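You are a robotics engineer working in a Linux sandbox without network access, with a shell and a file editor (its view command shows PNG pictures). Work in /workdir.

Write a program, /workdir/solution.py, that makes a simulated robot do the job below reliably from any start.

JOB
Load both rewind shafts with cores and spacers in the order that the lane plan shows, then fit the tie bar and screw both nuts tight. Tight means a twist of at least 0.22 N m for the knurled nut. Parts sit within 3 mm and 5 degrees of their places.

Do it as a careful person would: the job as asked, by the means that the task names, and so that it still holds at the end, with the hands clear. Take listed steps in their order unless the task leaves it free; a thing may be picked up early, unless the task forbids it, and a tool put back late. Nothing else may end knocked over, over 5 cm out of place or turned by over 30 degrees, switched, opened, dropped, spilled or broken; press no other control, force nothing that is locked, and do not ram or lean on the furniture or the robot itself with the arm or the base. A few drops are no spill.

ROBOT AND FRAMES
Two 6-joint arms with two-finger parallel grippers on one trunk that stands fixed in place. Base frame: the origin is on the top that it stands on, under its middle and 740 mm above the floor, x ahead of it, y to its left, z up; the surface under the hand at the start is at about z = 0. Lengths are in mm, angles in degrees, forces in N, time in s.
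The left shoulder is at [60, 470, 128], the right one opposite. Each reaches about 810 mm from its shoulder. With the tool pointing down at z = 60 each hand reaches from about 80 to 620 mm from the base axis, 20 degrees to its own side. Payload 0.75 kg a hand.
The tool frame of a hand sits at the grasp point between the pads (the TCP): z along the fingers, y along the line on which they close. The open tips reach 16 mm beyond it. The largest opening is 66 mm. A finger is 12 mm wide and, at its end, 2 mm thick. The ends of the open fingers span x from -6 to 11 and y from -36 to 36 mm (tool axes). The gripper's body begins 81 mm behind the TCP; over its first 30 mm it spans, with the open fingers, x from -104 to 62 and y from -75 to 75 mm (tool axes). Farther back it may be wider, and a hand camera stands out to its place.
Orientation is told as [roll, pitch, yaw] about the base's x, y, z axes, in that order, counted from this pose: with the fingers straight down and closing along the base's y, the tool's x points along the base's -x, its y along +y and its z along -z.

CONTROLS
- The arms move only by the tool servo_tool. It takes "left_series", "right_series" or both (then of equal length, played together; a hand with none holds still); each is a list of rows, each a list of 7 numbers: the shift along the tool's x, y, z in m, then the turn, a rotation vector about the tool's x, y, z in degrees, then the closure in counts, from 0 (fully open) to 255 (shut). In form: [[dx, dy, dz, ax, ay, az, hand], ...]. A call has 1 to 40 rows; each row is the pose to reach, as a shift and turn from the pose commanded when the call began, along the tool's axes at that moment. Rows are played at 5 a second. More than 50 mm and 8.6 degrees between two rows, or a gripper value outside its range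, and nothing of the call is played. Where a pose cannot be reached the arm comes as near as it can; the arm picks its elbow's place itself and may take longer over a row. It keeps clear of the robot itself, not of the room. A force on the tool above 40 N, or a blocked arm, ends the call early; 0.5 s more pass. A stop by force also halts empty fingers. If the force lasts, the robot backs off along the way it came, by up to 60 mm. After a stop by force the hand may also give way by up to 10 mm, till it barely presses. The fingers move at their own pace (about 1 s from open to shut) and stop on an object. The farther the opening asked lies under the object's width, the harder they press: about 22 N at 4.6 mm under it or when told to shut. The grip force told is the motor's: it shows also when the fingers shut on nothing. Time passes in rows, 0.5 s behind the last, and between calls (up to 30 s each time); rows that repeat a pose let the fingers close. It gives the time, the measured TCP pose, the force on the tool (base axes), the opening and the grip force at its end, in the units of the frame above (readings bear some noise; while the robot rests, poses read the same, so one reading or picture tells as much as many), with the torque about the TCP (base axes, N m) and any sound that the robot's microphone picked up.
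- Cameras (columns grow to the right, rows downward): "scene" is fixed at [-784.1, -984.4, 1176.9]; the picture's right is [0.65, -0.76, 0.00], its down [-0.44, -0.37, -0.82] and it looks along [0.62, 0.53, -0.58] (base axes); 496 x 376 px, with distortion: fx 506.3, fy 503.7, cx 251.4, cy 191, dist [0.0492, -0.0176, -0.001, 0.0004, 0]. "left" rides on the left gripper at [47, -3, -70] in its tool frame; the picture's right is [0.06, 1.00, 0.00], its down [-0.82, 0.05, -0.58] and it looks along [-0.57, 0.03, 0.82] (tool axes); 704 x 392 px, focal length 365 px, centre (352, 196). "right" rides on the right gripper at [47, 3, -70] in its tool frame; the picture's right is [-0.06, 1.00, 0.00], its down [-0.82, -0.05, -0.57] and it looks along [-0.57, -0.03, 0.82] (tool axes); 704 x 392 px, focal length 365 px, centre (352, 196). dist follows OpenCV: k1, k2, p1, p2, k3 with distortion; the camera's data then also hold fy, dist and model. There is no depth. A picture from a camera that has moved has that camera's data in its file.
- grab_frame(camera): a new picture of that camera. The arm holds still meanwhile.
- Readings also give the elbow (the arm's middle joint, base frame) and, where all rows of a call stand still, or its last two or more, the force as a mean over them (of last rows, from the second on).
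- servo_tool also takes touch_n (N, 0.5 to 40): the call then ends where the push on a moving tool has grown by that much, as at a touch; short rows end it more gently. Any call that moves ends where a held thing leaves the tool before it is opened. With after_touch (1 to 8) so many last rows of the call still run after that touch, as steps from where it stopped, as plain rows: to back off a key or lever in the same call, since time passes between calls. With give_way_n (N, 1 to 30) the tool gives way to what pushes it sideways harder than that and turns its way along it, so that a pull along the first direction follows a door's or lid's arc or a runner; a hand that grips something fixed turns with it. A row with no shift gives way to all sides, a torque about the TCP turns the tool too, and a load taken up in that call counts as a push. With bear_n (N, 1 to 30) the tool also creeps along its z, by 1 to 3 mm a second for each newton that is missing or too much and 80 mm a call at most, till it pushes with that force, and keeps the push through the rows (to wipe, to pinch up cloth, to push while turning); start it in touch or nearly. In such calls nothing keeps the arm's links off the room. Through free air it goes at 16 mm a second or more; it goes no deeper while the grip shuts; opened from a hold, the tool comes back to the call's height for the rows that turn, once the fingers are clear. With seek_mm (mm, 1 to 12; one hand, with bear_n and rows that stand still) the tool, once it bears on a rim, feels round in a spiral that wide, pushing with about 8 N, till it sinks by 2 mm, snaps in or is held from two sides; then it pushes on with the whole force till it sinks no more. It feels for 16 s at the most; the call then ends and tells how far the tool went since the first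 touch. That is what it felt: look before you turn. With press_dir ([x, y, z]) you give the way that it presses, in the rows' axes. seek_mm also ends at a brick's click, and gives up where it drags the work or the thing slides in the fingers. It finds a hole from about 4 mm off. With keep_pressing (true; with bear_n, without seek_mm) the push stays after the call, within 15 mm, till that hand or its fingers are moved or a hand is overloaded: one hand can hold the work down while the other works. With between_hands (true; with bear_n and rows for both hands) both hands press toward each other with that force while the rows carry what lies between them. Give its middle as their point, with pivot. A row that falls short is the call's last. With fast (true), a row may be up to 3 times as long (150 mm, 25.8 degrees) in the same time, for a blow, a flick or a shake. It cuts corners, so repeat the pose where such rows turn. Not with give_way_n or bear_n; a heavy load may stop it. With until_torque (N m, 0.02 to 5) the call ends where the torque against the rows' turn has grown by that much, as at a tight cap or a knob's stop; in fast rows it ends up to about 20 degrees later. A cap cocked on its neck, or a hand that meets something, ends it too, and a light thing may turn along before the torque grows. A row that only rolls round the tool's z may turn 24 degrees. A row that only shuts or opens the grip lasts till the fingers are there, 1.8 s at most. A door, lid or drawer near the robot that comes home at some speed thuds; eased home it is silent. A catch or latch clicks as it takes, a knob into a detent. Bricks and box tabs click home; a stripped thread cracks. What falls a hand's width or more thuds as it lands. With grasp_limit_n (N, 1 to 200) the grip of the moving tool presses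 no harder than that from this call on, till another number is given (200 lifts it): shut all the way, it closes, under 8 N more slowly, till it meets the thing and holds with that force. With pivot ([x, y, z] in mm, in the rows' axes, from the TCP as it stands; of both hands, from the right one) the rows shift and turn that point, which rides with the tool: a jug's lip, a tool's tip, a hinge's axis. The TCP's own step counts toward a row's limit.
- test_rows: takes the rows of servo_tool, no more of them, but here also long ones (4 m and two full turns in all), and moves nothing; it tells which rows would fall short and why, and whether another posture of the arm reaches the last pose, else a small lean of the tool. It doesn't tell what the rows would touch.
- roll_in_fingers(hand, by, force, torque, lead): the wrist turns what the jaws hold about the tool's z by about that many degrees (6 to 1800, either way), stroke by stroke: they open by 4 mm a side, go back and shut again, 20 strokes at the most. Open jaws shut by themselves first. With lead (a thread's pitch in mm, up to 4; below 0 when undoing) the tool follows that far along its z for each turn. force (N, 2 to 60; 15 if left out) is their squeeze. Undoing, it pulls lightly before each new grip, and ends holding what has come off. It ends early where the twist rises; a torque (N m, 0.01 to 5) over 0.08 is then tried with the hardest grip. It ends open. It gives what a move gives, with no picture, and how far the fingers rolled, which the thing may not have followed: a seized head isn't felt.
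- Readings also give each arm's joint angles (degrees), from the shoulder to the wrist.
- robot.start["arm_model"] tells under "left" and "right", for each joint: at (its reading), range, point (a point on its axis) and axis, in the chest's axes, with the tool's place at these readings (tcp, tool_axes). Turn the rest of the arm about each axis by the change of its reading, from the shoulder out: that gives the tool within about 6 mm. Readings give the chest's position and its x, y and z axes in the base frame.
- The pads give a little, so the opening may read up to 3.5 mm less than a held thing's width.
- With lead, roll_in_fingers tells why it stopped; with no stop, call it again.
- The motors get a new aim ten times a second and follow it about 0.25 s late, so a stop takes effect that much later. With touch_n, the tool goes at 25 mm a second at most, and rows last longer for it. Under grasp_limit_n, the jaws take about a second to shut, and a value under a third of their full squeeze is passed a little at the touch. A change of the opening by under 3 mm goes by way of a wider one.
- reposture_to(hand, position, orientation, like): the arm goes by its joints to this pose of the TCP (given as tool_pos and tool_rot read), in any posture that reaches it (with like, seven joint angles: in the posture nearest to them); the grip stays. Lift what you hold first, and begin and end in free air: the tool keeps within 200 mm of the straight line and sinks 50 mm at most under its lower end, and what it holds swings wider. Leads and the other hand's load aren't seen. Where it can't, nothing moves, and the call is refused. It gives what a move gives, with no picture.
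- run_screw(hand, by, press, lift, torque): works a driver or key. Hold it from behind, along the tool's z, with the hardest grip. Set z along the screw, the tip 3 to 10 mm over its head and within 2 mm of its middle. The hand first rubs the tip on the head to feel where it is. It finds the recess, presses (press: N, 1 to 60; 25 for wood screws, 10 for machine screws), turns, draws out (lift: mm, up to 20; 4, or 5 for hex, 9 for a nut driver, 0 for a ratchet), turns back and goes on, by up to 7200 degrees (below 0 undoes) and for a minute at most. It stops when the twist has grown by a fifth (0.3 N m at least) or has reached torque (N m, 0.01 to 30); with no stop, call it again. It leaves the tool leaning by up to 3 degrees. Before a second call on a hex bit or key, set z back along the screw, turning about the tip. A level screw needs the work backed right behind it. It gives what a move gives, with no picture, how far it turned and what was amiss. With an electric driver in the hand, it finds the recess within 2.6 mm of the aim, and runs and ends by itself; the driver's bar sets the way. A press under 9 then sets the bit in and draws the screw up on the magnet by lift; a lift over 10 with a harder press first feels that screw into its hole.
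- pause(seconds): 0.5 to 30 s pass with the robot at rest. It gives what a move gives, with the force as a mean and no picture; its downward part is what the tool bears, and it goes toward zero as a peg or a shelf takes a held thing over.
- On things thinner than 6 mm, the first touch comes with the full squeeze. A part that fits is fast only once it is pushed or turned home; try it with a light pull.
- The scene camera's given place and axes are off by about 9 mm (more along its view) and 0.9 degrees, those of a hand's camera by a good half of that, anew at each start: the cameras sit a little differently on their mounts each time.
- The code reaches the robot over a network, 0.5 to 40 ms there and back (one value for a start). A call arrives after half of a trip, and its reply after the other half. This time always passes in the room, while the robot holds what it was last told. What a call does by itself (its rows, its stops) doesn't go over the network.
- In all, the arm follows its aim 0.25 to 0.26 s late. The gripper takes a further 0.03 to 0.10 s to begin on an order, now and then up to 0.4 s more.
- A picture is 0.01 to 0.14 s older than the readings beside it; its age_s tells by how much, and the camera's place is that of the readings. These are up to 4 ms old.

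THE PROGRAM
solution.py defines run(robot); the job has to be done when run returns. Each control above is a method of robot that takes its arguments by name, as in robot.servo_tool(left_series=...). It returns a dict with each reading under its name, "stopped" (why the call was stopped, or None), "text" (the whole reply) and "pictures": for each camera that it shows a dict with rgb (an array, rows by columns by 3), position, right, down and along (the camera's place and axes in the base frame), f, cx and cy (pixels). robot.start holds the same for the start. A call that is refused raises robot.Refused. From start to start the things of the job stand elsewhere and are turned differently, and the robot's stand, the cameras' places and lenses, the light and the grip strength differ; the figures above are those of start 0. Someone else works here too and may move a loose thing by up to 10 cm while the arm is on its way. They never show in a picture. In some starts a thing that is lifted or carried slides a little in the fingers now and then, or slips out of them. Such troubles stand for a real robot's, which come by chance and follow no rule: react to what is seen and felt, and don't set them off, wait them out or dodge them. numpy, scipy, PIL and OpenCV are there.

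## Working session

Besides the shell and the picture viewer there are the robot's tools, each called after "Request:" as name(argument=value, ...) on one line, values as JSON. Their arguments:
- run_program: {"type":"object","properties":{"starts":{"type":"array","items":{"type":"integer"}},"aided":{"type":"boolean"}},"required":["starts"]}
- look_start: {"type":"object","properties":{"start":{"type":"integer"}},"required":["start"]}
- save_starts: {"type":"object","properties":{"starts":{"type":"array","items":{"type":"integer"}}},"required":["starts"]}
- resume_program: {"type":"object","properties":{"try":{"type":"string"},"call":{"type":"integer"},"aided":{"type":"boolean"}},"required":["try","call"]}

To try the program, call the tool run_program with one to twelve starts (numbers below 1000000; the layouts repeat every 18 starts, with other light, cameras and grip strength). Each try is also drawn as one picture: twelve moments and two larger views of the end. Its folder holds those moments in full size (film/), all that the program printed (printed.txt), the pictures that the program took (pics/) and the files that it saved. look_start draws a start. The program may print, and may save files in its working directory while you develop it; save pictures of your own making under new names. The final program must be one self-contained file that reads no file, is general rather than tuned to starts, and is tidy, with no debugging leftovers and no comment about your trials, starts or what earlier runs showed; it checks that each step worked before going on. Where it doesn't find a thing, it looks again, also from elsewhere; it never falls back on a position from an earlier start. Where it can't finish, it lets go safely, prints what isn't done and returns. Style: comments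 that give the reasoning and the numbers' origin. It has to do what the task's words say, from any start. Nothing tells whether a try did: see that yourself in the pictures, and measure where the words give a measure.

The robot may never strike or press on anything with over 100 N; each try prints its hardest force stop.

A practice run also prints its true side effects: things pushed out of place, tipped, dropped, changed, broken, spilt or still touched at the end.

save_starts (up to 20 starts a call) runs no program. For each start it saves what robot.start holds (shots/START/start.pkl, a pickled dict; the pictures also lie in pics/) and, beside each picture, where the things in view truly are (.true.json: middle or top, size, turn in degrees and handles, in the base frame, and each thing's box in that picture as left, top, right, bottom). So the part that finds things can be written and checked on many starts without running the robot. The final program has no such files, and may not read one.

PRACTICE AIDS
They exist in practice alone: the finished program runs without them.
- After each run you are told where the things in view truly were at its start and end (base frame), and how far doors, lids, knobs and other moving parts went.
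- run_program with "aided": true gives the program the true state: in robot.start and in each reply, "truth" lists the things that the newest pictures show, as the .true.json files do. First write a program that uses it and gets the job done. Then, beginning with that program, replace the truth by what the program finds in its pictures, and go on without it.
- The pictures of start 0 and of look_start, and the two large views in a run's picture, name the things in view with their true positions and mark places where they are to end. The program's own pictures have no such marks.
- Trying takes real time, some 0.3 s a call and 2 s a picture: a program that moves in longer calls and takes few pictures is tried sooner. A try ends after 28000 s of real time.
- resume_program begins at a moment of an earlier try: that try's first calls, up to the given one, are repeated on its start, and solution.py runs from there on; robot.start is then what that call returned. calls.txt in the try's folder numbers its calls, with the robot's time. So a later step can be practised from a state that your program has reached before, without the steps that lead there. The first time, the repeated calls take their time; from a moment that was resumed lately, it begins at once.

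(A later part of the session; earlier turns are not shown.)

```bash
cd /workdir && cat src/60_job.py
```

```text
# ---------------------------------------------------------------------------------------------
# The job
# ---------------------------------------------------------------------------------------------

# Where the left hand looks from (x, y, z, yaw, lean); the right hand does the mirror image. The
# views cover all that an arm reaches twice over, and turn the wrist enough to show its errors.
SURVEY = ((340, 360, 290, -150, 0), (380, 180, 290, -135, 0), (320, 240, 290, -75, -12),
          (180, 270, 290, -90, -12), (290, 130, 200, -55, 20), (330, 90, 200, -100, 0),
          (200, 120, 290, -15, -12), (180, 240, 290, 0, -12), (300, 270, 250, 0, 15),
          (340, 150, 290, 70, -12), (320, 200, 290, 95, -12), (260, 510, 290, -30, -12))
PARKED = (260, 510, 290, -30, -12)
LEANS = range(-24, 41, 8)
DETOUR_COST = 10       # of putting a part down on its way, in the units of `best_stance`
ATTEMPTS = 8
LIGHT_SQUEEZE = 7      # N; a card core gives 0.1 mm a newton, and has 1.2 mm of play on its shaft
LOWEST_PINCH = STUD_TOP_Z - 88     # any lower over a shaft, the stud would meet the palm
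NUDGES = 1.3 * np.array([(0, 0), (0, 0), (1, 0), (-1, 0), (0, 1), (0, -1), (1, 1), (-1, -1)])
NUT_OPENING = 2 * NUT.outer + 14
STROKE = 155           # the wrist rolls 175 degrees either way
# N m as read. The 0.22 asked are sure from ENOUGH on: friction and noise add 0.05 each.
SNUG, ENOUGH, TIGHT = 0.12, 0.32, 0.4


def grip_height(kind):
    """The pinch's height over a part's foot: deep enough to hold, and clear of the table."""
    return 4.0 if kind is HOLE else 8.0 if kind is NUT else max(kind.height - 14.0, 6.0)


def squeeze_for(kind):
    return LIGHT_SQUEEZE if kind in CORES.values() else FULL_SQUEEZE


class Job:
    def __init__(self, robot):
        self.robot = robot
        self.world = World(robot.start)
        self.arms = [Arm(robot, side, self.world) for side in SIDES]
        self.arm = self.arms[1]                    # the one at work; the other one is parked

    # ----- Looking -----

    def use(self, arm):
        if arm is not self.arm:
            self.view(*PARKED)
            arm.read(self.arm.reply)
            self.arm = arm

    def nearest_arm(self, place):
        return min(self.arms, key=lambda arm: norm(place[:2] - SHOULDER[arm.side][:2]))

    def go(self, place, axes):
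        if not (self.arm.travel(place, axes) or self.arm.travel(place, axes)):
            raise Trouble(f'the {self.arm.side} arm was stopped on its way')

    def view(self, x, y, z, yaw, lean):
        own = -MIRROR[self.arm.side]
        self.go(np.array([x, own * y, z], float), hand_axes(own * yaw, lean))

    def survey(self, aside=0):
        """Pictures of the whole table; `aside` turns all views by that many degrees."""
        for arm in self.arms:
            self.use(arm)
            for x, y, z, yaw, lean in SURVEY:
                self.view(x, y, z, yaw + aside, lean)
                yield arm.shoot()

    def get_bearings(self):
        """Survey the table and read the lane plan."""
        shots = []
        for aside in (0, 15, -15):
            shots += self.survey(aside)
            self.world.calibrate(shots)
            header = find_header(self.world, shots)
            if self.world.collars and header:
                break
        else:
            raise Trouble('the shafts or the lane plan are not to be seen')
        dbg([(t.kind.name, t.place.round(1).tolist(), len(t.sightings)) for t in self.world.things])  # DEV
        for back, aside in ((290, 0), (250, 30), (320, -30)):
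            middle, yaw = header
            place = at_height(middle + turn(Z, yaw) @ (-back, aside - COLUMN_PITCH / 2, 0), 250)
            self.use(self.nearest_arm(place))
            self.go(place, hand_axes(yaw, 17))
            shots.append(self.arm.shoot())
            header = find_header(self.world, shots)
            lanes = read_lanes(shots[-1], self.world.camera(shots[-1]), *header)
            if lanes:
                return lanes
        raise Trouble('the lane plan could not be read')

    def look(self):
        return self.world.take_in(self.arm.shoot())

    def search(self, kind, near=None):
        """Look for a part not yet known: all round a place if one is given, else everywhere."""
        known = set(self.world.things)
        for shot in self.survey(10) if near is None else self.look_round(near):
            self.world.take_in(shot)
            if any(set(part.things) - known for part in self.world.parts(kind)):
                return

    def look_round(self, near):
        outward = self.arm.outward(near)
        for aside in (0, 35, -35, 90, -90):
            for back, lean in ((120, -5), (190, 5)):
                axes = hand_axes(outward + aside, lean)
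                place = at_height(near, 270) - back * turn(Z, outward + aside) @ X
                if reachable(self.arm.joints(place, axes)) and 130 < place[0] < 470:
                    self.go(place, axes)
                    yield self.arm.shoot()
                    break

    # ----- Fetching a part -----

    def plan(self, kind, goal, yaws):
        """The cheapest way to take a part of this kind: (part, arm, yaw, lean, yaw at the goal).

        `goal` lists the places that the pinch must then reach, at one of `yaws`. The last value
        is None where the part must first be put down nearer to the goal.
        """
        options = []
        for arm, lean in itertools.product(self.arms, LEANS):
            if kind is NUT:                        # the wrist will turn it, so no lean will do
                ways = [(0, arm.outward(goal[0]))] * (lean == 0 and arm is self.nearest_arm(goal[0]))
            else:
                ways = stances(arm, goal, yaws, lean, self.goal_blocks(goal[0]))
            onward, goal_yaw = min([*ways, (DETOUR_COST, None)], key=lambda way: way[0])
            for part in self.world.parts(kind):
                places = [at_height(part.place, z) for z in (grip_height(kind), LOOK_Z)]
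                doubt = 2 / min(len(thing.sightings) for thing in part.things)
                options += [(cost + onward + doubt, part, arm, yaw, lean, goal_yaw) for cost, yaw
                            in stances(arm, places, part.yaws, lean, self.world.blocks(part.things))]
        for _, part, arm, yaw, lean, goal_yaw in sorted(options, key=lambda option: option[0]):
            dbg('plan', kind.name, _, part.place, arm.side, yaw, lean, goal_yaw)  # DEV
            if arm.clear_of_itself(at_height(part.place, grip_height(kind)), hand_axes(yaw, lean)):
                return part, arm, yaw, lean, goal_yaw
        raise Trouble(f'no hand can get at the {kind.name}')

    def goal_blocks(self, place):
        """What is in the way at a place on the fixture. The fingers pass the shaft under them."""
        return [block for block in self.world.blocks()
                if norm(block.place - place[:2]) > 5 or block.top == STUD_TOP_Z]

    def install(self, kind, goal, yaws, fit):
        """Fetch a part and let `fit(yaw)` fit it. If that fails, put it down and take it anew."""
        for _ in range(ATTEMPTS):
            if not self.world.parts(kind):
                self.search(kind)
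            if not self.world.parts(kind):
                raise Trouble(f'no {kind.name} is to be seen')
            part, arm, yaw, lean, goal_yaw = self.plan(kind, goal, yaws)
            self.use(arm)
            if not self.pick(part, yaw, lean):
                continue
            if goal_yaw is not None:
                self.go(at_height(goal[0], TRAVEL_Z), hand_axes(goal_yaw, lean))
                if fit(goal_yaw):
                    return
            self.search(kind, self.put_down(goal[0]))
        raise Trouble(f'the {kind.name} does not go on')

    def pick(self, part, yaw, lean):
        """Grip a part where it lies. False if it has been moved or the hand doesn't get there."""
        arm, kind, axes = self.arm, part.kind, hand_axes(yaw, lean)
        top = kind.foot + kind.height
        self.go(looking_place(at_height(part.place, grip_height(kind)), yaw, lean), axes)
        seen = [thing for thing in self.look() if thing in part.things]
        if not seen:
            dbg('NOT THERE', [(t.kind.name, t.place) for t in self.world.things[-2:]])  # DEV
            self.forget(part)
            if all(norm(other.place - part.place) > 130 for other in self.world.parts(kind)):
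                self.search(kind, part.place)
        if not seen or seen[0].kind is not kind:
            return False
        middle = at_height(np.mean([thing.place for thing in part.things], axis=0), 0)
        # A nut has to lie on the axis about which the wrist will turn it.
        point, aside = (ON_AXIS, 0.5) if kind is NUT else (PINCH, 1)
        if not (arm.settle(middle + (top + 10) * Z, axes, point, 2, 4)
                and arm.settle(middle + grip_height(kind) * Z, axes, point, aside, 1.5)):
            return False
        self.forget(part)
        arm.grasp(kind, middle, squeeze_for(kind))
        return True

    def forget(self, part):
        for thing in part.things:
            thing.there = False

    def put_down(self, goal):
        """Put the held part on a free spot where the arm nearest to `goal` can take it upright."""
        arm, kind, blocks = self.arm, self.arm.holding, self.world.blocks()
        taker, lean = self.nearest_arm(goal), arm.grip.lean
        options = []
        for spot in itertools.product(range(130, 420, 25), range(-300, 301, 25)):
            places = [at_height(spot, z) for z in (grip_height(kind), 60)]
            ends = places[0] + np.outer((-60, 0, 60), Y) * (kind is HOLE)
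            room = min(distance(block, ends).min() for block in blocks)
            if room > 40 and taker.joints(places[1], hand_axes(0))[2] > 40:
                options.append((norm(places[0] - goal) / 10 - min(room, 75), places))
        for _, places in sorted(options, key=lambda option: option[0]):
            ways = stances(arm, places, (-90, 90) if kind is HOLE else ALL_ROUND, lean, blocks)
            cost, yaw = min(ways, default=(np.inf, None))
            if cost < abs(lean) / 8 + 4 and arm.clear_of_itself(places[0], hand_axes(yaw, lean)):
                break
        else:
            raise Trouble(f'there is no room to put the {kind.name} down')
        place = at_height(places[0], 0)
        dbg('put down', place, yaw)  # DEV
        self.go(place + 55 * Z, hand_axes(yaw, lean))
        self.line_up(yaw, place + 8 * Z, aside=3)
        self.lower(place, 5)
        arm.release()
        return place

    # ----- Handling the held part -----

    def measure(self):
        """See how the part lies in the fingers now. Gives by how much it has tipped."""
        arm, grip = self.arm, self.arm.grip
        shot, (camera, view) = arm.shoot(), arm.errors.mount
        if arm.holding is HOLE:
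            axes = hand_axes(-grip.skew, grip.lean).T
            off = shot.fit_bar((grip.centre - camera) @ view, view.T @ axes)
            if off is not None:
                arm.grip = Grip(grip.centre + axes @ off[:3], grip.lean + off[3], grip.skew + off[4])
        else:
            arm.grip = shot.fit_held(arm.holding, (camera, view), grip) or grip
        return arm.grip.lean - grip.lean

    def line_up(self, yaw, place, aside=0.6):
        """Hold the part level with its foot at a place. It may slide, so look after each move."""
        arm = self.arm
        self.measure()
        for _ in range(4):
            axes = hand_axes(yaw - arm.grip.skew, arm.grip.lean)
            if arm.holding is NUT and place[2] > SHAFT_TOP_Z:      # the stud will level it
                axes = arm.eased(place, hand_axes(yaw), arm.foot)
            if not (reachable(arm.joints(place, axes, arm.foot), beyond=2)
                    and arm.settle(place, axes, arm.foot, aside)):
                dbg('NO LINE UP', arm.joints(place, axes, arm.foot))  # DEV
                break
            before = arm.grip
            self.measure()
            if norm(np.hstack(arm.grip) - np.hstack(before)) < 1.2:
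                return True
        return False

    def lower(self, place, speed):
        """Take the held part's foot to a place. Gives by how much it stays above that."""
        arm = self.arm
        arm.move(place, None, arm.foot, speed, free=False)
        dbg('lowered', place[2], arm.pose(arm.foot)[0] - place, arm.gap, [(t['centre'], t['tilt']) for t in arm.reply.get('truth', []) if norm(t['centre'] - arm.pose(arm.grip.centre)[0]) < 14])  # DEV
        return arm.pose(arm.foot)[0][2] - place[2]

    def ease_on(self, place, most):
        """Push the held part down to a place. False if it sticks, or tips by over `most` degrees."""
        tipped = 0
        for beyond in (4, 10):                     # the soft arm pushes with about 2 N a mm
            there = self.lower(place - beyond * Z, 3) < beyond
            tipped += self.measure()
            dbg('TIPPED' if abs(tipped) > most else 'tipped', tipped)  # DEV
            if there or abs(tipped) > most:
                break
        return there and abs(tipped) <= most

    # ----- Rings -----

    def load_ring(self, kind, collar, foot):
        """Put a ring on a shaft, with its foot at the height `foot`."""
        lowest = max(foot + 1.5, LOWEST_PINCH - grip_height(kind))
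        goal = [at_height(collar.place, z) for z in (lowest + grip_height(kind), STUD_TOP_Z)]
        for _ in range(ATTEMPTS):
            with suppress(Slipped):                # it may well have slipped onto its shaft
                self.install(kind, goal, ALL_ROUND, partial(self.slide_on, collar, lowest))
            last_held = self.arm.pose()[0]
            high = self.ring_too_high(kind, collar, foot)
            if high is not None and high < 6:
                return
            if high is not None:
                raise Trouble(f'the {kind.name} sticks on its shaft')
            self.search(kind, last_held)
        raise Trouble(f'the {kind.name} keeps slipping')

    def slide_on(self, collar, lowest, yaw):
        """Guide the held ring down a shaft, and let go with its foot at the height `lowest`."""
        # A ring that meets the shaft's taper with its near side tips in the fingers and wedges.
        # Met with its far side, the wrist gives way. So the aim is short of the middle.
        ahead, short = turn(Z, yaw) @ X, 1.2
        for _ in range(4):
            aim = at_height(collar.place, SHAFT_TOP_Z) - short * ahead
            if not self.line_up(yaw, aim + 8 * Z):
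                break
            level = self.arm.grip
            if self.ease_on(aim - 13 * Z, 5):
                self.lower(at_height(aim, lowest), 8)
                self.arm.release()
                return True
            short += np.clip((self.arm.grip.lean - level.lean) / 8, -1.2, 1.2)
            self.lower(aim + 16 * Z, 5)
        return False

    def ring_too_high(self, kind, collar, foot):
        """How far over `foot` the ring's colour begins on the shaft. None if it isn't there."""
        yaw = self.arm.outward(collar.place)
        self.go(at_height(collar.place, TRAVEL_Z) - 90 * turn(Z, yaw) @ X, hand_axes(yaw))
        shot = self.arm.shoot()
        self.world.take_in(shot)
        camera = self.world.camera(shot)
        near_side = at_height(collar.place + kind.outer * unit(camera[0][:2] - collar.place), 0)
        points = near_side + np.outer(np.arange(foot, STUD_TOP_Z), Z)
        shown = shot.colours_at(points[None], *camera)[kind.colour][0]
        dbg('SEATED', ''.join('.#'[int(v)] for v in shown))  # DEV
        return next((high for high in range(len(shown) - 8) if shown[high:high + 8].all()), None)

    # ----- The tie bar -----

    def fit_bar(self):
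        plate = self.world.plate()
        goal = [at_height(plate.place, z + grip_height(HOLE)) for z in (SHAFT_TOP_Z, STUD_TOP_Z + 8)]
        for _ in range(ATTEMPTS):
            with suppress(Slipped):
                self.install(HOLE, goal, (plate.yaw, plate.yaw + 180), self.lay_bar)
            if self.bar_seated():
                return
            self.search(HOLE, self.arm.pose()[0])
        raise Trouble('the tie bar keeps slipping')

    def lay_bar(self, yaw):
        """Lower the held bar over both studs, and let go."""
        middle = self.world.plate().place
        for nudge in NUDGES:
            aim = at_height(middle + nudge, STUD_TOP_Z)
            if not self.line_up(yaw, aim + 8 * Z, aside=0.5):
                break
            # With one end on top of its stud, the bar tips in the fingers by about 10 degrees.
            if self.ease_on(aim - 6 * Z, 3):
                self.lower(at_height(middle, SHAFT_TOP_Z + 1), 4)
                self.arm.release()
                return True
            dbg('BAR AGAIN')  # DEV
            self.lower(aim + 18 * Z, 5)
        return False

    def bar_seated(self):
        """Whether the hand, where it has let go, sees the bar lie level on the shafts."""
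        shot, plate = self.arm.shoot(), self.world.plate()
        camera, view = self.world.camera(shot)
        axes = turn(Z, bearing(view[:, 2]) + wrapped(plate.yaw - bearing(view[:, 2]), 180))
        centre = at_height(plate.place, SHAFT_TOP_Z + BAR_HALF[2])
        off = shot.fit_bar((centre - camera) @ view, view.T @ axes)
        return off is not None and np.abs(off).max() < 4

    # ----- The nuts -----

    def screw_nut(self, collar):
        goal = [at_height(collar.place, STUD_TOP_Z)]
        for _ in range(ATTEMPTS):
            with suppress(Slipped):                # it may well have slipped onto its stud
                self.install(NUT, goal, None, partial(self.start_nut, collar))
            last_held = self.arm.pose()[0]
            if norm(last_held[:2] - collar.place) < 30 and self.run_down(collar):
                return self.tighten(collar)
            self.search(NUT, last_held)
        raise Trouble('the nut keeps slipping')

    def start_nut(self, collar, yaw):
        """Set the held nut on its stud, turn it till it bears a light pull, and let go."""
        arm = self.arm
        for nudge in NUDGES:
            aim = at_height(collar.place + nudge, STUD_TOP_Z)
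            if not self.line_up(yaw, aim + 6 * Z):
                break
            self.lower(aim - 7 * Z, 3)
            before, rest = arm.rolled, at_height(aim, arm.pose(arm.foot)[0][2])
            runs_free = arm.roll(STROKE - before, until_torque=SNUG)       # else it is cocked
            if runs_free and self.lower(rest + 9 * Z, 3) < -6:
                self.lower(rest, 3)
                arm.release(NUT_OPENING)
                return True
            dbg('NUT AGAIN')  # DEV
            arm.roll(before - 90 - arm.rolled)
            self.lower(rest + 13 * Z, 3)
        return False

    def grip_nut(self, collar, foot, squeeze):
        """Wind the open hand back and take hold of the nut on this stud."""
        arm, place = self.arm, at_height(collar.place, foot + grip_height(NUT))
        arm.roll(-STROKE - arm.rolled)
        axes = arm.eased(place, hand_axes(bearing(-arm.pose()[1][:, 0])), ON_AXIS)
        arm.settle(place, axes, ON_AXIS, 1, 2)
        arm.grasp(NUT, at_height(place, foot), squeeze)

    def run_down(self, collar):
        """Turn the nut down with a light grip till it is snug. False if the stud bears none."""
        arm, foot = self.arm, THREAD_START_Z
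        for _ in range(14):
            with suppress(Slipped):
                self.grip_nut(collar, max(foot, NUT_SEAT_Z), LIGHT_SQUEEZE + 1)
                before = arm.rolled
                runs_free = arm.roll(STROKE - before, until_torque=SNUG)
                foot -= (arm.rolled - before) / 360 * THREAD_LEAD
                dbg('stroke', foot, self.arm.twist, [(t['centre'], t['tilt']) for t in self.arm.reply.get('truth', []) if 'nut' in t['name']])  # DEV
                arm.release(NUT_OPENING)
                if not runs_free and foot < NUT_SEAT_Z + 1.5:
                    return True
            if foot == THREAD_START_Z:
                return False
        raise Trouble('the nut does not come down on the tie bar')

    def tighten(self, collar):
        """Turn on in small steps, reading the twist, and stop before the fingers slip off."""
        arm = self.arm
        for _ in range(4):
            with suppress(Slipped):
                self.grip_nut(collar, NUT_SEAT_Z, FULL_SQUEEZE)
                gap, twists = arm.gap, [0, 0]
                while np.mean(twists[-2:]) < TIGHT and arm.gap > gap - 1.5 and arm.rolled < 0:
                    arm.roll(2.5)
                    twists.append(arm.twist)
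                dbg('TIGHT', np.array(twists), arm.rolled + STROKE, arm.gap - gap)  # DEV
                arm.release(NUT_OPENING)
                if np.convolve(twists, (0.5, 0.5)).max() > ENOUGH:
                    return
        raise Trouble('the nut does not get tight')

    def check_nut(self, collar):
        """Try a nut once more: drawing down the bar's other end may have eased it."""
        self.use(self.nearest_arm(collar.place))
        self.go(at_height(collar.place, STUD_TOP_Z + 12), hand_axes(self.arm.outward(collar.place)))
        self.tighten(collar)

    # ----- The whole job -----

    def steps(self, lanes):
        """The steps in the leaflet's order: the rings level by level, the bar, the nuts."""
        collars, steps = self.world.collars, []
        for level in range(max(map(len, lanes.values()))):
            for shaft, rings in lanes.items():
                if level < len(rings):
                    foot = SEAT_Z + sum(ring.height for ring in rings[:level])
                    steps.append((f'{rings[level].name} on shaft {shaft}',
                                  partial(self.load_ring, rings[level], collars[shaft], foot)))
        steps.append(('tie bar', self.fit_bar))
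        steps += [(f'nut {shaft}', partial(self.screw_nut, collars[shaft])) for shaft in 'AB']
        return steps + [('last check of nut A', partial(self.check_nut, collars['A']))]

    def withdraw(self):
        """Take the hand clear."""
        if self.arm.holding:
            self.arm.release()
        self.view(*PARKED)


def run(robot):
    job = Job(robot)
    steps = [('the whole job', None)]
    try:
        steps = job.steps(job.get_bearings())
        while steps:
            dbg('STEP', steps[0][0]); pickle.dump(job_state(job), open(f'state{14 - len(steps)}.pkl', 'wb'))  # DEV
            steps[0][1]()
            steps.pop(0)
    except (Trouble, robot.Refused) as trouble:
        dbg(traceback.format_exc())  # DEV
        print(f'Stopped: {trouble}. Not done: {", ".join(name for name, _ in steps)}.')
    with suppress(Trouble, robot.Refused):
        job.withdraw()
```

```bash
cd /workdir && cat src/40_world.py src/50_arm.py
```

```text
# ---------------------------------------------------------------------------------------------
# What is known of the table
# ---------------------------------------------------------------------------------------------

# The corners of the open fingertips in the tool's frame, in the order of `fingertip_corners`.
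FINGERTIPS = np.array([[x, y, 16.3] for y in (-33, 33) for x in (8.7, -1.7)])

# A loose part, the yaws at which a hand can grip it, and the round things that it is known by.
Part = namedtuple('Part', 'kind place yaws things')
# Something in the way: a box turned by `yaw`, grown sideways by `radius`, from the table to `top`.
Block = namedtuple('Block', 'place radius top half yaw', defaults=((0, 0), 0))


def lengthwise(a, b):
    yaw = bearing(a.place - b.place)
    return yaw, yaw + 180


def distance(block, points):
    flat = np.abs((points[..., :2] - block.place) @ turn(Z, block.yaw)[:2, :2]) - block.half
    return np.maximum(norm(np.maximum(flat, 0), axis=-1) - block.radius, points[..., 2] - block.top)


class Thing:
    """A round thing at one place. Once it has been moved, it is a new Thing."""

    def __init__(self):
        self.place, self.kind, self.there = np.zeros(2), None, True
        self.sightings, self.support = [], Counter()

    def add(self, seen, place):
        """The kind is the one whose outline has most support over all sightings."""
        self.sightings.append(seen)
        self.place = self.place + (place - self.place) / len(self.sightings)
        self.support.update({kind: fit.support for kind, fit in seen.fits.items()})
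        self.kind = max(self.support, key=self.support.get)

    @property
    def centre(self):
        return at_height(self.place, self.kind.foot + self.kind.height / 2)


class World:
    """The things on the table and both arms' errors, fitted together to all sightings."""

    def __init__(self, start):
        self.errors, self.fingers, self.fingertips, self.things = {}, {}, {}, []
        self.collars = {}
        for side in SIDES:
            place, axes = read_pose(start, side)
            picture = start['pictures'][side]
            view = np.column_stack([picture[name] for name in ('right', 'down', 'along')])
            self.errors[side] = ArmErrors(side, (picture['position'] - place) @ axes, axes.T @ view)

    def camera(self, shot):
        return self.errors[shot.side].camera(shot.q)

    def present(self, kind=None):
        return [thing for thing in self.things if thing.there and kind in (None, thing.kind)]

    def calibrate(self, shots):
        """Find the things and the arms' errors from the survey's pictures."""
        for side in SIDES:
            own = [shot for shot in shots if shot.side == side]
            # What is dark in nearly all pictures is a finger.
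            grey = np.percentile([shot.image.mean(2) for shot in own], 85, axis=0)
            self.fingers[side] = cv2.dilate((grey < 0.5).astype(np.uint8), np.ones((3, 3))) > 0
            corners = fingertip_corners(grey.astype(np.float32))
            if corners is not None:
                self.fingertips[side] = own[0].rays(corners)[:, :2]
        # At first the places are off by centimetres, and only the things' known heights are
        # used. Then sightings are joined, ever more strictly as the fit gets better.
        for slack, distances in ((0.3, (0, 35, 20)), (0.1, (12, 8))):
            seen = [one for shot in shots for one in self.sightings(shot, slack)]
            for within in distances:
                self.things = []
                for one in seen:
                    self.join(one, within)
                self.adjust()
        self.things = [thing for thing in self.things if len(thing.sightings) > 1]
        pairs = self.pairs(*COLLARS.values())
        self.collars = dict(zip(COLLARS, pairs[0])) if pairs else {}

    def pairs(self, first, second):
        """Pairs of things as far apart as the shafts, the best seen first."""
        pairs = [(a, b) for a in self.present(first) for b in self.present(second)
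                 if abs(norm(a.place - b.place) - SHAFT_PITCH) < 3]
        return sorted(pairs, key=lambda pair: -min(len(thing.sightings) for thing in pair))

    def parts(self, kind):
        """The loose parts of a kind. If no core seems of this height, those that nearly do."""
        if kind is HOLE:
            return [Part(kind, (a.place + b.place) / 2, lengthwise(a, b), (a, b))
                    for a, b in self.pairs(HOLE, HOLE)]
        things = self.present(kind) or [thing for thing in self.present()
                                        if thing.support[kind] > 0.7 * thing.support[thing.kind]]
        return [Part(kind, thing.place, ALL_ROUND, (thing,)) for thing in things]

    def take_in(self, shot):
        """Add what a picture taken with the hand open shows. Gives the things seen."""
        seen = []
        for one in self.sightings(shot):
            kind, place = self.locate(one)
            if kind in COLLARS.values() or distance(self.plate(), at_height(place, 0)) > 12:
                seen.append(self.join(one, 3))
        self.adjust()
        return seen

    def sightings(self, shot, slack=0.1):
        return shot.sightings(*self.camera(shot), self.fingers[shot.side], slack)

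    def locate(self, seen):
        """What a sighting most likely shows, and where on the table."""
        kind = max(seen.fits, key=lambda kind: seen.fits[kind].support)
        camera, axes = self.camera(seen)
        ray = axes @ seen.fits[kind].centre
        return kind, (camera + ray * (kind.foot + kind.height / 2 - camera[2]) / ray[2])[:2]

    def join(self, seen, within):
        """Add a sighting to the thing that it shows, or to a new one."""
        kind, place = self.locate(seen)
        near = [thing for thing in self.present()
                if norm(thing.place - place) < within and thing.kind.outer == kind.outer
                and thing.kind.colour == kind.colour]
        if not near:
            near = [Thing()]
            self.things += near
        near[0].add(seen, place)
        return near[0]

    def adjust(self):
        """Gauss-Newton on both arms' errors and all places, with little weight on outliers."""
        size = len(ArmErrors.SPREAD)
        kinds = [thing.kind for thing in self.things]
        centres = np.array([thing.centre for thing in self.things])
        for limit in (30, 10, 5, 3, 3, 3):
            normal = np.diag(np.r_[np.tile(ArmErrors.SPREAD ** -2.0, 2), np.full(centres[:, :2].size, 1e-6)])
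            pull = np.zeros(len(normal))
            for number, side in enumerate(SIDES):
                own, errors = slice(number * size, (number + 1) * size), self.errors[side]
                rows = [(i, seen.q, *seen.fits[kinds[i]][:2]) for i, thing in enumerate(self.things)
                        for seen in thing.sightings if seen.side == side and kinds[i] in seen.fits]
                if not rows:
                    raise Trouble(f'the {side} camera shows none of the parts')
                which, q, measured, weights = map(np.array, zip(*rows))

                def misses(errors, shift=0):
                    camera, axes = errors.camera(q)
                    expected = np.einsum('ni,nij->nj', centres[which] + shift - camera, axes)
                    return np.vstack([np.einsum('nij,nj->ni', weights, expected - measured),
                                      self.fingertip_misses(errors)])

                now = misses(errors)
                slopes = np.zeros((*now.shape, len(normal)))
                slopes[..., own] = np.stack([misses(errors.changed(step)) - now
                                             for step in np.eye(size) / 100], axis=-1) * 100
                for k, shift in enumerate((X, Y)):
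                    slopes[range(len(which)), :, 2 * size + 2 * which + k] = (
                        misses(errors, shift) - now)[:len(which)]
                trust = 1 / np.hypot(1, norm(now, axis=1, keepdims=True) / limit)
                slopes = (slopes * trust[..., None]).reshape(now.size, -1)
                normal += slopes.T @ slopes
                pull += slopes.T @ (now * trust).ravel()
                pull[own] += errors.values / ArmErrors.SPREAD ** 2
                self.last = getattr(self, 'last', {}); self.last[side] = (which, now)  # DEV
            step = -np.linalg.solve(normal, pull)
            self.normal = normal  # DEV
            for side, change in zip(SIDES, step[:2 * size].reshape(2, -1)):
                self.errors[side] = self.errors[side].changed(change)
            centres[:, :2] += step[2 * size:].reshape(-1, 2)
        for thing, centre in zip(self.things, centres):
            thing.place = centre[:2]

    def fingertip_misses(self, errors):
        """The fingertips tie the camera to the tool. They show to about 0.002 radians."""
        if errors.side not in self.fingertips:
            return np.zeros((0, 3))
        tips = (FINGERTIPS - errors.mount[0]) @ errors.mount[1]
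        return np.c_[(tips[:, :2] / tips[:, 2:] - self.fingertips[errors.side]) / 0.002, np.zeros(4)]

    def plate(self):
        a, b = self.collars.values()
        return Block((a.place + b.place) / 2, 0, PLATE_Z, PLATE_HALF, lengthwise(a, b)[0])

    def blocks(self, but=()):
        """All that a hand must keep off, but for these things."""
        blocks = [self.plate(), Block((0, 0), 50, 130), Block((-15, 0), 35, 600)]     # the mast
        for side in SIDES:
            blocks += [Block(SHOULDER[side][:2], 112, 20), Block(SHOULDER[side][:2], 85, 170)]
        for collar in self.collars.values():
            blocks += [Block(collar.place, 26, SHAFT_TOP_Z + 12), Block(collar.place, 12, STUD_TOP_Z)]
        for bar in self.parts(HOLE):
            if bar.things[0] not in but:
                blocks.append(Block(bar.place, 0, HOLE.foot, BAR_HALF[:2], bar.yaws[0]))
        return blocks + [Block(thing.place, thing.kind.outer, thing.kind.foot + thing.kind.height)
                         for thing in self.present() if thing not in but]


def find_header(world, shots):
    """The middle of the lane plan's green "SHAFT A" field, and the yaw that faces the board."""
    best, found = 60, None
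    for shot in shots:
        place, axes = world.camera(shot)
        edges = outline(shot.image, shot.masks['green'])
        for blob in np.unique(edges.blob):
            rays = shot.rays(edges.points[edges.blob == blob]) @ axes.T
            flat = place[:2] + rays[:, :2] / rays[:, 2:] * (HEADER_Z - place[2])
            middle, sides, angle = cv2.minAreaRect(flat.astype(np.float32))
            miss = abs(max(sides) - HEADER_WIDTH - 10)       # the slanting view adds some length
            if miss < best and 25 < min(sides) < 70 and rays[:, 2].max() < 0:
                best = miss
                found = at_height(middle, HEADER_Z), wrapped(angle + 90 * (sides[0] > sides[1]), 180)
    return found


def read_lanes(shot, camera, header, yaw):
    """The rings of each shaft from the bottom up. None unless both columns fill their shafts."""
    _, left, up = (turn(Z, yaw) @ turn(Y, BOARD_LEAN)).T
    rise, aside = np.mgrid[5:215, -60:61:2]
    names = ['brown', *SPACERS]
    lanes = {}
    for name, column in (('A', 0), ('B', -COLUMN_PITCH)):
        shown = shot.colours_at(header + rise[..., None] * up + (column + aside[..., None]) * left,
                                *camera)
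        shares = np.array([shown[colour].mean(1) for colour in names])
        rows = np.flatnonzero(shares.max(0) > 0.15)
        lanes[name] = []
        for colour, field in itertools.groupby(rows, key=lambda row: shares[:, row].argmax()):
            height = (np.ptp(list(field)) + 1) / PLAN_SCALE
            if height > 8:
                lanes[name].append(SPACERS.get(names[colour])
                                   or CORES[min(CORES, key=lambda h: abs(h - height))])
                dbg(name, names[colour], height)  # DEV
        if abs(sum(ring.height for ring in lanes[name]) - (SHAFT_TOP_Z - SEAT_Z)) > 2:
            return None
    return lanes


# ---------------------------------------------------------------------------------------------
# Moving an arm
# ---------------------------------------------------------------------------------------------

OPEN, SHUT, WIDEST, FULL_SQUEEZE = 0, 255, 66.0, 200
PINCH = np.array([3.5, 0.0, 15.0])     # the fingers toe in, so they grip here, at their tips
ON_AXIS = PINCH * Z                    # beside it, on the axis about which the wrist rolls
LOOK_Z = 42.0
TRAVEL_Z = 195.0                       # the tallest ring then hangs 28 mm over the studs


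def grip_width(kind):
    return 2 * (BAR_HALF[1] if kind is HOLE else kind.outer)


def centre_height(kind):
    return BAR_HALF[2] if kind is HOLE else kind.foot + kind.height / 2


def joint_lag(side, q, heading=0):
    """By how much the joints come to rest off their commands, as the readings show it.

    They hang under the arm's weight, and friction holds them back against the way they last
    went. At the shoulder both grow with the reach, to a centimetre at the hand.
    """
    reach = norm((link_frames(side, q)[1] - SHOULDER[side])[:2]) / 100
    hang = np.array([0, 0.36 * reach - 0.3, 0.55, 0, -0.15, 0])
    return hang - heading * np.array([0.13, 0.2 * reach + 0.15, 0.4, 0.1, 0.18, 0.18])


class Arm:
    """One arm, moved by joint angles, with its sag and friction allowed for."""

    def __init__(self, robot, side, world):
        self.robot, self.side, self.world = robot, side, world
        self.heading = np.zeros(6)         # which way each joint last went, from -1 to 1
        self.extra_lag = np.zeros(6)       # what the last free moves showed beyond `joint_lag`
        self.doubt = 0.0                   # 1 when a stop has just left the command unknown
        self.closure, self.holding, self.grip = OPEN, None, None
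        self.read(robot.start)
        self.command = self.q - joint_lag(side, self.q)

    def read(self, reply):
        self.reply = reply
        self.q = inverse(self.side, *read_pose(reply, self.side))
        self.gap = reply[f'{self.side}_finger_gap']

    @property
    def errors(self):
        return self.world.errors[self.side]

    def pose(self, point=PINCH):
        """Where this point of the tool truly is, and the tool's axes."""
        place, axes = self.errors.tool(self.q)
        return place + axes @ point, axes

    @property
    def foot(self):
        """The middle of the held part's underside, in the tool's frame."""
        return self.grip.centre - centre_height(self.holding) * Z @ hand_axes(0, self.grip.lean)

    def outward(self, place):
        return bearing(place[:2] - SHOULDER[self.side][:2])

    def joints(self, place, axes, point=PINCH):
        return self.errors.joints(place - axes @ point, axes)

    def send(self, rows, command, **options):
        """Play rows that lead to this joint command. False if the call ended early."""
        rows = [[*map(float, row), self.closure] for row in rows]
        self.read(self.robot.servo_tool(**{f'{self.side}_series': rows}, **options))
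        whole = not self.reply['stopped'] and 'out of reach' not in self.reply['text']
        if not whole: dbg('STOPPED', [l for l in self.reply['text'].split('\n') if not l.startswith(('left_', 'right_', 'chest', 'time')) and 'joints allow' not in l])  # DEV
        self.command = np.array(command)
        if not whole:
            self.command, self.doubt = self.q - joint_lag(self.side, self.q) - self.extra_lag, 1.0
        # The pads give, so the opening may read 3.5 mm under the part's width.
        if self.holding and not -5.5 < self.gap - grip_width(self.holding) < 2:
            dbg('SLIPPED', self.holding.name, self.gap, self.pose()[0])  # DEV
            self.release()
            raise Slipped('a part slipped out of the fingers')
        return whole

    def rows(self, commands):
        """Joint commands as shifts and turns from the pose commanded now."""
        place, axes = forward(self.side, self.command)
        places, turns = forward(self.side, np.array(commands))
        return np.c_[(places - place) @ axes / 1000, to_rotvec(axes.T @ turns)]

    def follow(self, path, speed=35.0, free=True):
        """Go through these joint angles at `speed` mm a row. False if it was stopped."""
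        stops, last = [self.command], self.q
        for q in path:
            self.heading = np.clip(self.heading + (q - last) / 0.04, -1, 1)
            stops.append(q - joint_lag(self.side, q, self.heading) - self.extra_lag)
            last = q
        stops = np.clip(stops, JOINT_LOW - 6, JOINT_HIGH + 3)
        places, turns = forward(self.side, stops)
        angles = norm(to_rotvec(turns[:-1].transpose(0, 2, 1) @ turns[1:]), axis=1)
        # A row may turn 8.6 degrees. The last rows are short, so that nothing overshoots.
        cost = np.r_[0, np.cumsum(np.maximum(norm(np.diff(places, axis=0), axis=1) / speed,
                                             angles / 7.5) + 1e-6)]
        steps = np.r_[np.ones(int(cost[-1])), 0.7, 0.35, 0.1, 0]
        marks = np.cumsum(steps) / steps.sum() * cost[-1]
        rows = np.array([np.interp(marks, cost, column) for column in stops.T]).T
        # 22 rows keep a call's rotation vectors under half a turn.
        for part in np.array_split(rows, -(-len(rows) // 22)):
            if not self.send(self.rows(part), part[-1]):
                return False
        if free:
            self.command += 0.6 * self.doubt * (self.q - last)
            self.extra_lag += 0.6 * (1 - self.doubt) * (self.q - last)
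            self.doubt *= 0.8
        return True

    def line(self, start, end, point=PINCH):
        """Joint angles along the straight line between two poses, every 5 mm or 3 degrees."""
        turned = to_rotvec(end[1] @ start[1].T)
        count = int(max(norm(end[0] - start[0]) / 5, norm(turned) / 3)) + 2
        return [self.joints(start[0] + share * (end[0] - start[0]),
                            from_rotvec(share * turned) @ start[1], point)
                for share in np.linspace(0, 1, count)[1:]]

    def move(self, place, axes=None, point=PINCH, speed=25.0, free=True):
        """Bring a point of the tool straight to a place; with no axes the hand doesn't turn."""
        start = self.pose(point)
        end = place, start[1] if axes is None else axes
        return self.follow(self.line(start, end, point), speed, free)

    def eased(self, place, axes, point=PINCH, elbow=28):
        """These axes, leaning outward as far as it takes to keep the elbow's angle at a place."""
        across = unit(np.cross(place - SHOULDER[self.side], Z))
        for _ in range(80):
            if self.joints(place, axes, point)[2] < elbow:
                axes = turn(across, 0.5) @ axes
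        return axes

    def aloft(self, place, axes):
        """This pose at travelling height."""
        place = at_height(place, max(place[2], TRAVEL_Z))
        return place, self.eased(place, axes, elbow=35)

    def travel(self, place, axes):
        """Go up, over the shafts and straight down to a pose. False if it was stopped."""
        start, over = self.aloft(*self.pose()), self.aloft(place, axes)
        path, end = self.line(self.pose(), start), self.joints(*over)
        for q in np.linspace(path[-1], end, int(np.abs(end - path[-1]).max() / 3) + 2)[1:]:
            tcp, turned = self.errors.tool(q)
            dip = max(TRAVEL_Z - (tcp + turned @ PINCH)[2], 0)
            path.append(self.errors.joints(tcp + dip * Z, turned))
        return self.follow(path) and (place[2] >= TRAVEL_Z or self.move(place, axes))

    def settle(self, place, axes, point=PINCH, aside=0.5, above=3.0):
        """Bring a point of the tool to a place, to within `aside` sideways and `above` in height.

        The shoulder sticks most, so where a slight tilt of the hand will do, it is left alone.
        """
        def misses(q):
            tcp, turned = self.errors.tool(q)
            return (np.r_[tcp + turned @ point - place, to_rotvec(turned @ axes.T)]
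                    / (aside, aside, above, 1, 1, aside))

        lag_before = self.extra_lag.copy()
        for n in range(14):
            now = misses(self.q)
            dbg('  settle', n, now * (aside, aside, above, 1, 1, aside), self.extra_lag, self.q[2].round())  # DEV
            if max(norm(now[:2]), *abs(now)) < max(1, n / 4):      # ask less of joints that stick
                return True
            if n > 1 and now[2] * above > 6.5:     # it rests on something: don't press
                self.extra_lag = lag_before
                return False
            free = np.delete(np.eye(6), 1, axis=0) / 10
            slopes = np.column_stack([misses(self.q + step) - now for step in free])
            q = self.q - np.linalg.lstsq(slopes, now, rcond=None)[0] @ free
            if not (self.follow([q]) if abs(misses(q)).max() < 0.7 and abs(q - self.q).max() < 1.5
                    else self.move(place, axes, point, speed=15)):
                return False
        return False

    @property
    def rolled(self):
        """The last joint's angle, clockwise when the fingers point down."""
        return MIRROR[self.side] * self.q[5]

    @property
    def twist(self):
        """The torque with which the hand turns what it holds clockwise, in N m."""
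        return -np.dot(self.reply[f'{self.side}_moment'], forward(self.side, self.q)[1][:, 2])

    def roll(self, by, step=24.0, **options):
        """Turn the last joint alone, `step` degrees a row. False if it was stopped."""
        rows = np.linspace(0, by * np.eye(6)[5], int(abs(by) / step) + 2)[1:]
        self.heading[5] = np.sign(MIRROR[self.side] * by)
        return self.send(rows, self.command + MIRROR[self.side] * rows[-1], **options)

    def grasp(self, kind, foot, squeeze):
        """Shut on a part whose foot is at this place. That takes up to two seconds."""
        self.closure, self.holding = SHUT, kind
        self.send(np.zeros((8, 6)), self.command, grasp_limit_n=squeeze)
        tcp, axes = self.pose(np.zeros(3))
        centre = (foot + centre_height(kind) * Z - tcp) @ axes
        dbg('gripped', self.gap, self.reply[f'{self.side}_grip_force'], centre)  # DEV
        self.grip = Grip(centre * (1, 0, 1), np.degrees(np.arctan2(-axes[2, 0], -axes[2, 2])))

    def release(self, opening=WIDEST):
        self.closure, self.holding = round(SHUT * (1 - opening / WIDEST)), None
        self.send(np.zeros((6, 6)), self.command)

    def clear_of_itself(self, place, axes):
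        """Whether the robot will let the pinch come here, with 6 mm to spare toward its base."""
        q = self.joints(place + 6 * unit(at_height(SHOULDER[self.side] - place, 0)), axes)
        rows = [[*row, self.closure] for row in self.rows([q]).tolist()]
        return "robot's body" not in self.robot.test_rows(**{f'{self.side}_series': rows})['text']

    def shoot(self):
        return Shot(self.side, self.q, self.robot.grab_frame(camera=self.side)['pictures'][self.side])


def read_pose(reply, side):
    angles = Rotation.from_euler('xyz', reply[f'{side}_tool_rot'], degrees=True)
    return np.array(reply[f'{side}_tool_pos']), angles.as_matrix() @ FINGERS_DOWN


# ---------------------------------------------------------------------------------------------
# Choosing how a hand stands
# ---------------------------------------------------------------------------------------------

def hand_points():
    """Points all over the open hand, from the pinch, in the tool's axes."""
    points = []
    for low, high in (((-22, -75, -111), (22, 75, -81)),        # the fingers' rail
                      ((-33, -40, -200), (33, 40, -81)),        # the motor and the wrist
                      ((-104, -21, -140), (-33, 21, -100)),     # the bracket in front
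                      ((33, -10, -90), (62, 10, -68))):         # the camera
        points += itertools.product(*(np.linspace(a, b, int((b - a) / 16) + 2)
                                      for a, b in zip(low, high)))
    for z in np.linspace(-80, 16, 9):                           # the fingers taper to their tips
        back, front, outer = (np.interp(z, (-40, 16), ends) for ends in ((-25, -3), (25, 10), (57, 36)))
        points += itertools.product(np.linspace(back, front, 3), (-outer, -33, 33, outer), [z])
    return np.array(points) - PINCH


HAND = hand_points()


def looking_place(place, yaw, lean):
    """Where the pinch waits for a last look: over all parts, and back so that the whole part shows."""
    back = 8 + (LOOK_Z - place[2]) * np.tan(np.radians(lean))
    return at_height(place, LOOK_Z) - back * turn(Z, yaw) @ X


def stances(arm, places, yaws, lean, blocks):
    """Costs and yaws, best first, with which the pinch reaches these places (the lowest first)."""
    # The boards stand at least 50 mm behind any part, and lean away from it.
    board_x = max(places[0][0] + 48, 470)
    blocks = [block for block in blocks if distance(block, at_height(places[0], 0)) < 220]
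    found = []
    for yaw in yaws:
        axes = hand_axes(yaw, lean)
        postures = [arm.joints(place, axes) for place in places]
        if not all(map(reachable, postures)):
            continue
        points = places[0] + HAND @ axes.T
        if places[0][2] < LOOK_Z:
            points = np.vstack([points, looking_place(places[0], yaw, lean) + HAND @ axes.T])
        before_boards = ([board_x, 0, 0] - points) @ turn(Y, BOARD_LEAN)[:, 0]
        room = np.min([before_boards, *(distance(block, points) for block in blocks)])
        _, _, elbow, twist, pitch, roll = postures[-1]
        if room > 4:
            found.append((abs(lean) / 8 + max(55 - elbow, 0) / 8 + abs(twist) / 30 + (roll / 120) ** 2
                          + max(pitch - 112, 30 - pitch, 0) / 5 + max(22 - room, 0) ** 2 / 60, yaw))
    return sorted(found)
```

```bash
cd /workdir && cat dev/rec.py dev/build.sh dev/resume.py dev/load.py dev/sub.py dev/t9.py dev/mkset.py dev/show.py; ls runs | tail -20; ls runs/018_start3
```

```text
# ---- development recorder ----
import pickle, contextlib, traceback, time, sys, builtins
LOG = []
class Rec:
    def __init__(s, robot): s.r = robot; s.start = robot.start; s.Refused = robot.Refused; LOG.append(('start', {}, robot.start))
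    def __getattr__(s, n):
        f = getattr(s.r, n)
        def g(**k):
            r = f(**k); LOG.append((n, k, r)); return r
        return g
np.set_printoptions(precision=2, suppress=True, linewidth=200)
_out = None
def dbg(*a):
    global _out
    _out = _out or open('out.txt', 'w')
    t = next((r['time_s'] for n, k, r in LOG[::-1] if 'time_s' in r), 0)
    builtins.print(f'[{len(LOG)-1} {t:.0f}s]', *[np.round(x, 2) if isinstance(x, float) else x for x in a], file=_out, flush=True)
_run = run
def run(robot):
    t0 = time.time(); c0 = time.process_time()
    try: _run(Rec(robot))
    except BaseException:
        dbg(traceback.format_exc()); raise
    finally:
        pickle.dump(LOG, open('log.pkl', 'wb')); dbg('real', time.time() - t0, 'cpu', time.process_time() - c0)
def job_state(job):
    w = job.world
    return dict(err={k: (e.given_mount, e.values) for k, e in w.errors.items()}, fingers=w.fingers, tips=w.fingertips,
        things=[(t.place, t.there, [(s.side, s.q, {ROUNDS.index(k): tuple(f) for k, f in s.fits.items()}) for s in t.sightings]) for t in w.things],
        collars={k: w.things.index(t) for k, t in w.collars.items()}, arm=job.arms.index(job.arm), call=len(LOG) - 1,
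        arms=[{k: np.copy(getattr(a, k)) for k in ('extra_lag', 'heading', 'command')} for a in job.arms])
def restore(job, S):
    w = job.world; w.errors = {k: ArmErrors(k, *m, v) for k, (m, v) in S['err'].items()}; w.fingers = S['fingers']; w.fingertips = S['tips']; w.things = []
    for place, there, ss in S['things']:
        t = Thing(); w.things.append(t)
        for side, q, fits in ss: t.add(Sighting(side, q, {ROUNDS[k]: Fit(*f) for k, f in fits.items()}), place)
        t.there = there
    w.collars = {k: w.things[i] for k, i in S['collars'].items()}; job.arm = job.arms[S['arm']]
    for a, d in zip(job.arms, S['arms']): a.__dict__.update(d)
#!/bin/bash
# build.sh dev|final [extra file]
cd /workdir
if [ "$1" = final ]; then cat src/*.py | grep -v '# DEV$' > solution.py; else cat src/*.py $2 dev/rec.py > solution.py; fi
python3 -m py_compile solution.py && wc -l solution.py
#!/usr/bin/env python3
"""resume.py state.pkl body.py -> builds solution.py whose run() restores the state and runs the body (def body(job))"""
import sys, pickle, base64, zlib, os
raw=open(sys.argv[1],'rb').read()
open('/workdir/dev/_extra.py','w').write(open(sys.argv[2]).read()+f'''
def run(robot):
    import base64, zlib
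    S = pickle.loads(zlib.decompress(base64.b64decode({base64.b64encode(zlib.compress(raw))!r})))
    fake = dict(position=np.zeros(3), right=X, down=Y, along=Z)
    robot.start = dict(robot.start, pictures={{side: fake for side in SIDES}})
    job = Job(robot); restore(job, S); body(job)
''')
os.system('/workdir/dev/build.sh dev dev/_extra.py'); print('call', pickle.loads(raw)['call'])
import glob, pickle, sys
exec(''.join(open(f).read() for f in sorted(glob.glob('/workdir/src/*.py'))))
np.set_printoptions(precision=2, suppress=True, linewidth=200)
def log(name): return pickle.load(open(f'/workdir/runs/{name}/log.pkl','rb'))
def shots_of(L, upto=None):
    out=[]; last=L[0][2]
    for i,e in enumerate(L[:upto]):
        n,k,r=e[:3]
        if 'time_s' in r: last=r
        for side in SIDES:
            if side in r.get('pictures',{}):
                s=Shot(side,inverse(side,*read_pose(last,side)),r['pictures'][side]); s.i=i; s.gap=last[side+'_finger_gap']; out.append(s)
    return out
def truth_of(L):
    T={}
    for e in L:
        for t in e[2].get('truth',[]):
            if 'centre' in t: T[t['name'],tuple(t['centre'])]=t
    return list(T.values())
def dbg(*a): print(*a)
def sub(p,*pairs):
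    p='/workdir/src/'+p; s=open(p).read()
    for a,b in pairs:
        assert s.count(a)==1,(p,a,s.count(a))
        s=s.replace(a,b)
    open(p,'w').write(s)
def between(p,a,b,new):
    p='/workdir/src/'+p; s=open(p).read(); i=s.index(a); j=s.index(b,i)
    open(p,'w').write(s[:i]+new+s[j:])
exec(open('/workdir/dev/load.py').read())
import time
def dbg(*a): 
    global last; last=a
D=pickle.load(open('/tmp/held.pkl','rb')); R=[]; t0=time.time()
for d in D:
    kind=ROUNDS[d['kind']]; s=Shot('left',None,d['pic']); camera,view=d['mount']
    if d['new']: g=Grip(d['first'][:3],d['first'][3]); bad=False
    axes=hand_axes(0,g.lean).T
    r=s.fit_part(kind,(g.centre-camera)@view,view.T@axes); off=last[2]
    if r is not None: g=Grip(g.centre+axes@off[:3],g.lean+off[3])
    diff=np.r_[g.centre,g.lean]-d['after']
    if not bad: R.append([d['kind'],*diff,last[3],*off[:4],d['new']])
    if not bad and (r is None or abs(diff[0])>1 or abs(diff[2])>1.5 or abs(diff[3])>3) and not (d['name'][:3]=='016' and d['prev'] and abs(off[3])<2): print(d['name'],d['i'],kind.name,'old change',d['after']-d['before'],'new',off[:4],round(last[3],2),d['prev'])
    if kind is NUT and abs(d['after']-d['before']).max()>12: bad=True
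R=np.array(R); print((time.time()-t0)/len(D))
for k in range(7):
    r=R[R[:,0]==k]; n=r[r[:,-1]==1]; o=r[r[:,-1]==0]
    print(ROUNDS[k].name,len(r),'diff',np.median(r[:,1:5],0),'share',np.percentile(r[:,5],[0,5,50]),'first off',np.median(n[:,6:10],0),np.percentile(abs(n[:,6:10]-np.median(n[:,6:10],0)),80,0),'later',np.percentile(abs(o[:,6:10]),80,0))
exec(open('/workdir/dev/load.py').read())
import re,os
out=[]
for d in sorted(sum((glob.glob(f'/workdir/runs/{a}_*') for a in sys.argv[2:]),[])):
    name=os.path.basename(d); L=log(name)
    Ss=sorted((pickle.load(open(f,'rb')) for f in glob.glob(d+'/state*.pkl')),key=lambda S:S['call'])
    if not Ss: continue
    prev=''
    for b in open(d+'/out.txt'):
        if 'settle' in b: continue
        if 'gripped' in b: first=None
        if '] held' in b:
            i=int(b[1:].split()[0]); kind=[n for n,k in enumerate(ROUNDS) if k.name in b][0]
            before,after=[np.array(x.split(),float) for x in re.findall(r'\[([^\]]*)\]',b)[1:3]]
            new=first is None
            if new: first=before
            side,p=list(L[i][2]['pictures'].items())[0]
            S=next((S for S in Ss if S['call']>i),Ss[-1]); m,v=S['err'][side]
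            out.append(dict(name=name,i=i,kind=kind,first=first,new=new,before=before,after=after,pic={k:p[k] for k in ('rgb','f','cx','cy')},mount=ArmErrors(side,*m,v).mount,prev=prev.strip()[-30:] if 'lowered' in prev else ''))
        prev=b
pickle.dump(out,open(sys.argv[1],'wb')); print(len(out))
#!/usr/bin/env python3
"""show.py cols scale run:call,call ... -> pics/out.png"""
import sys, pickle, cv2, numpy as np
cols, sc = int(sys.argv[1]), float(sys.argv[2]); ims=[]
for a in sys.argv[3:]:
    run, calls = a.split(':'); L=pickle.load(open(f'/workdir/runs/{run}/log.pkl','rb'))
    for c in calls.split(','):
        for cam,p in L[int(c)][2]['pictures'].items():
            im=cv2.resize(p['rgb'][...,::-1],None,fx=sc,fy=sc,interpolation=cv2.INTER_CUBIC if sc>1 else cv2.INTER_AREA).copy()
            cv2.putText(im,f'{run}:{c} {cam}',(3,12),0,0.45,(0,255,255),1); ims.append(im)
h=max(i.shape[0] for i in ims); w=max(i.shape[1] for i in ims)
ims=[np.pad(i,((0,h-i.shape[0]+2),(0,w-i.shape[1]+2),(0,0))) for i in ims]
while len(ims)%cols: ims.append(np.zeros_like(ims[0]))
cv2.imwrite('/workdir/pics/out.png',np.vstack([np.hstack(ims[i:i+cols]) for i in range(0,len(ims),cols)]))
015_start13
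015_start5
016_start12
016_start13
016_start15
016_start16
016_start2
016_start3
017_start12
017_start13
017_start15
017_start16
017_start2
017_start3
018_start12
018_start15
018_start16
018_start17
018_start2
018_start3
calls.txt
film
film.png
log.pkl
out.txt
pics
printed.txt
solution.py
state0.pkl
state1.pkl
state10.pkl
state11.pkl
state12.pkl
state13.pkl
state2.pkl
state3.pkl
state4.pkl
state5.pkl
state6.pkl
state7.pkl
state8.pkl
state9.pkl
```

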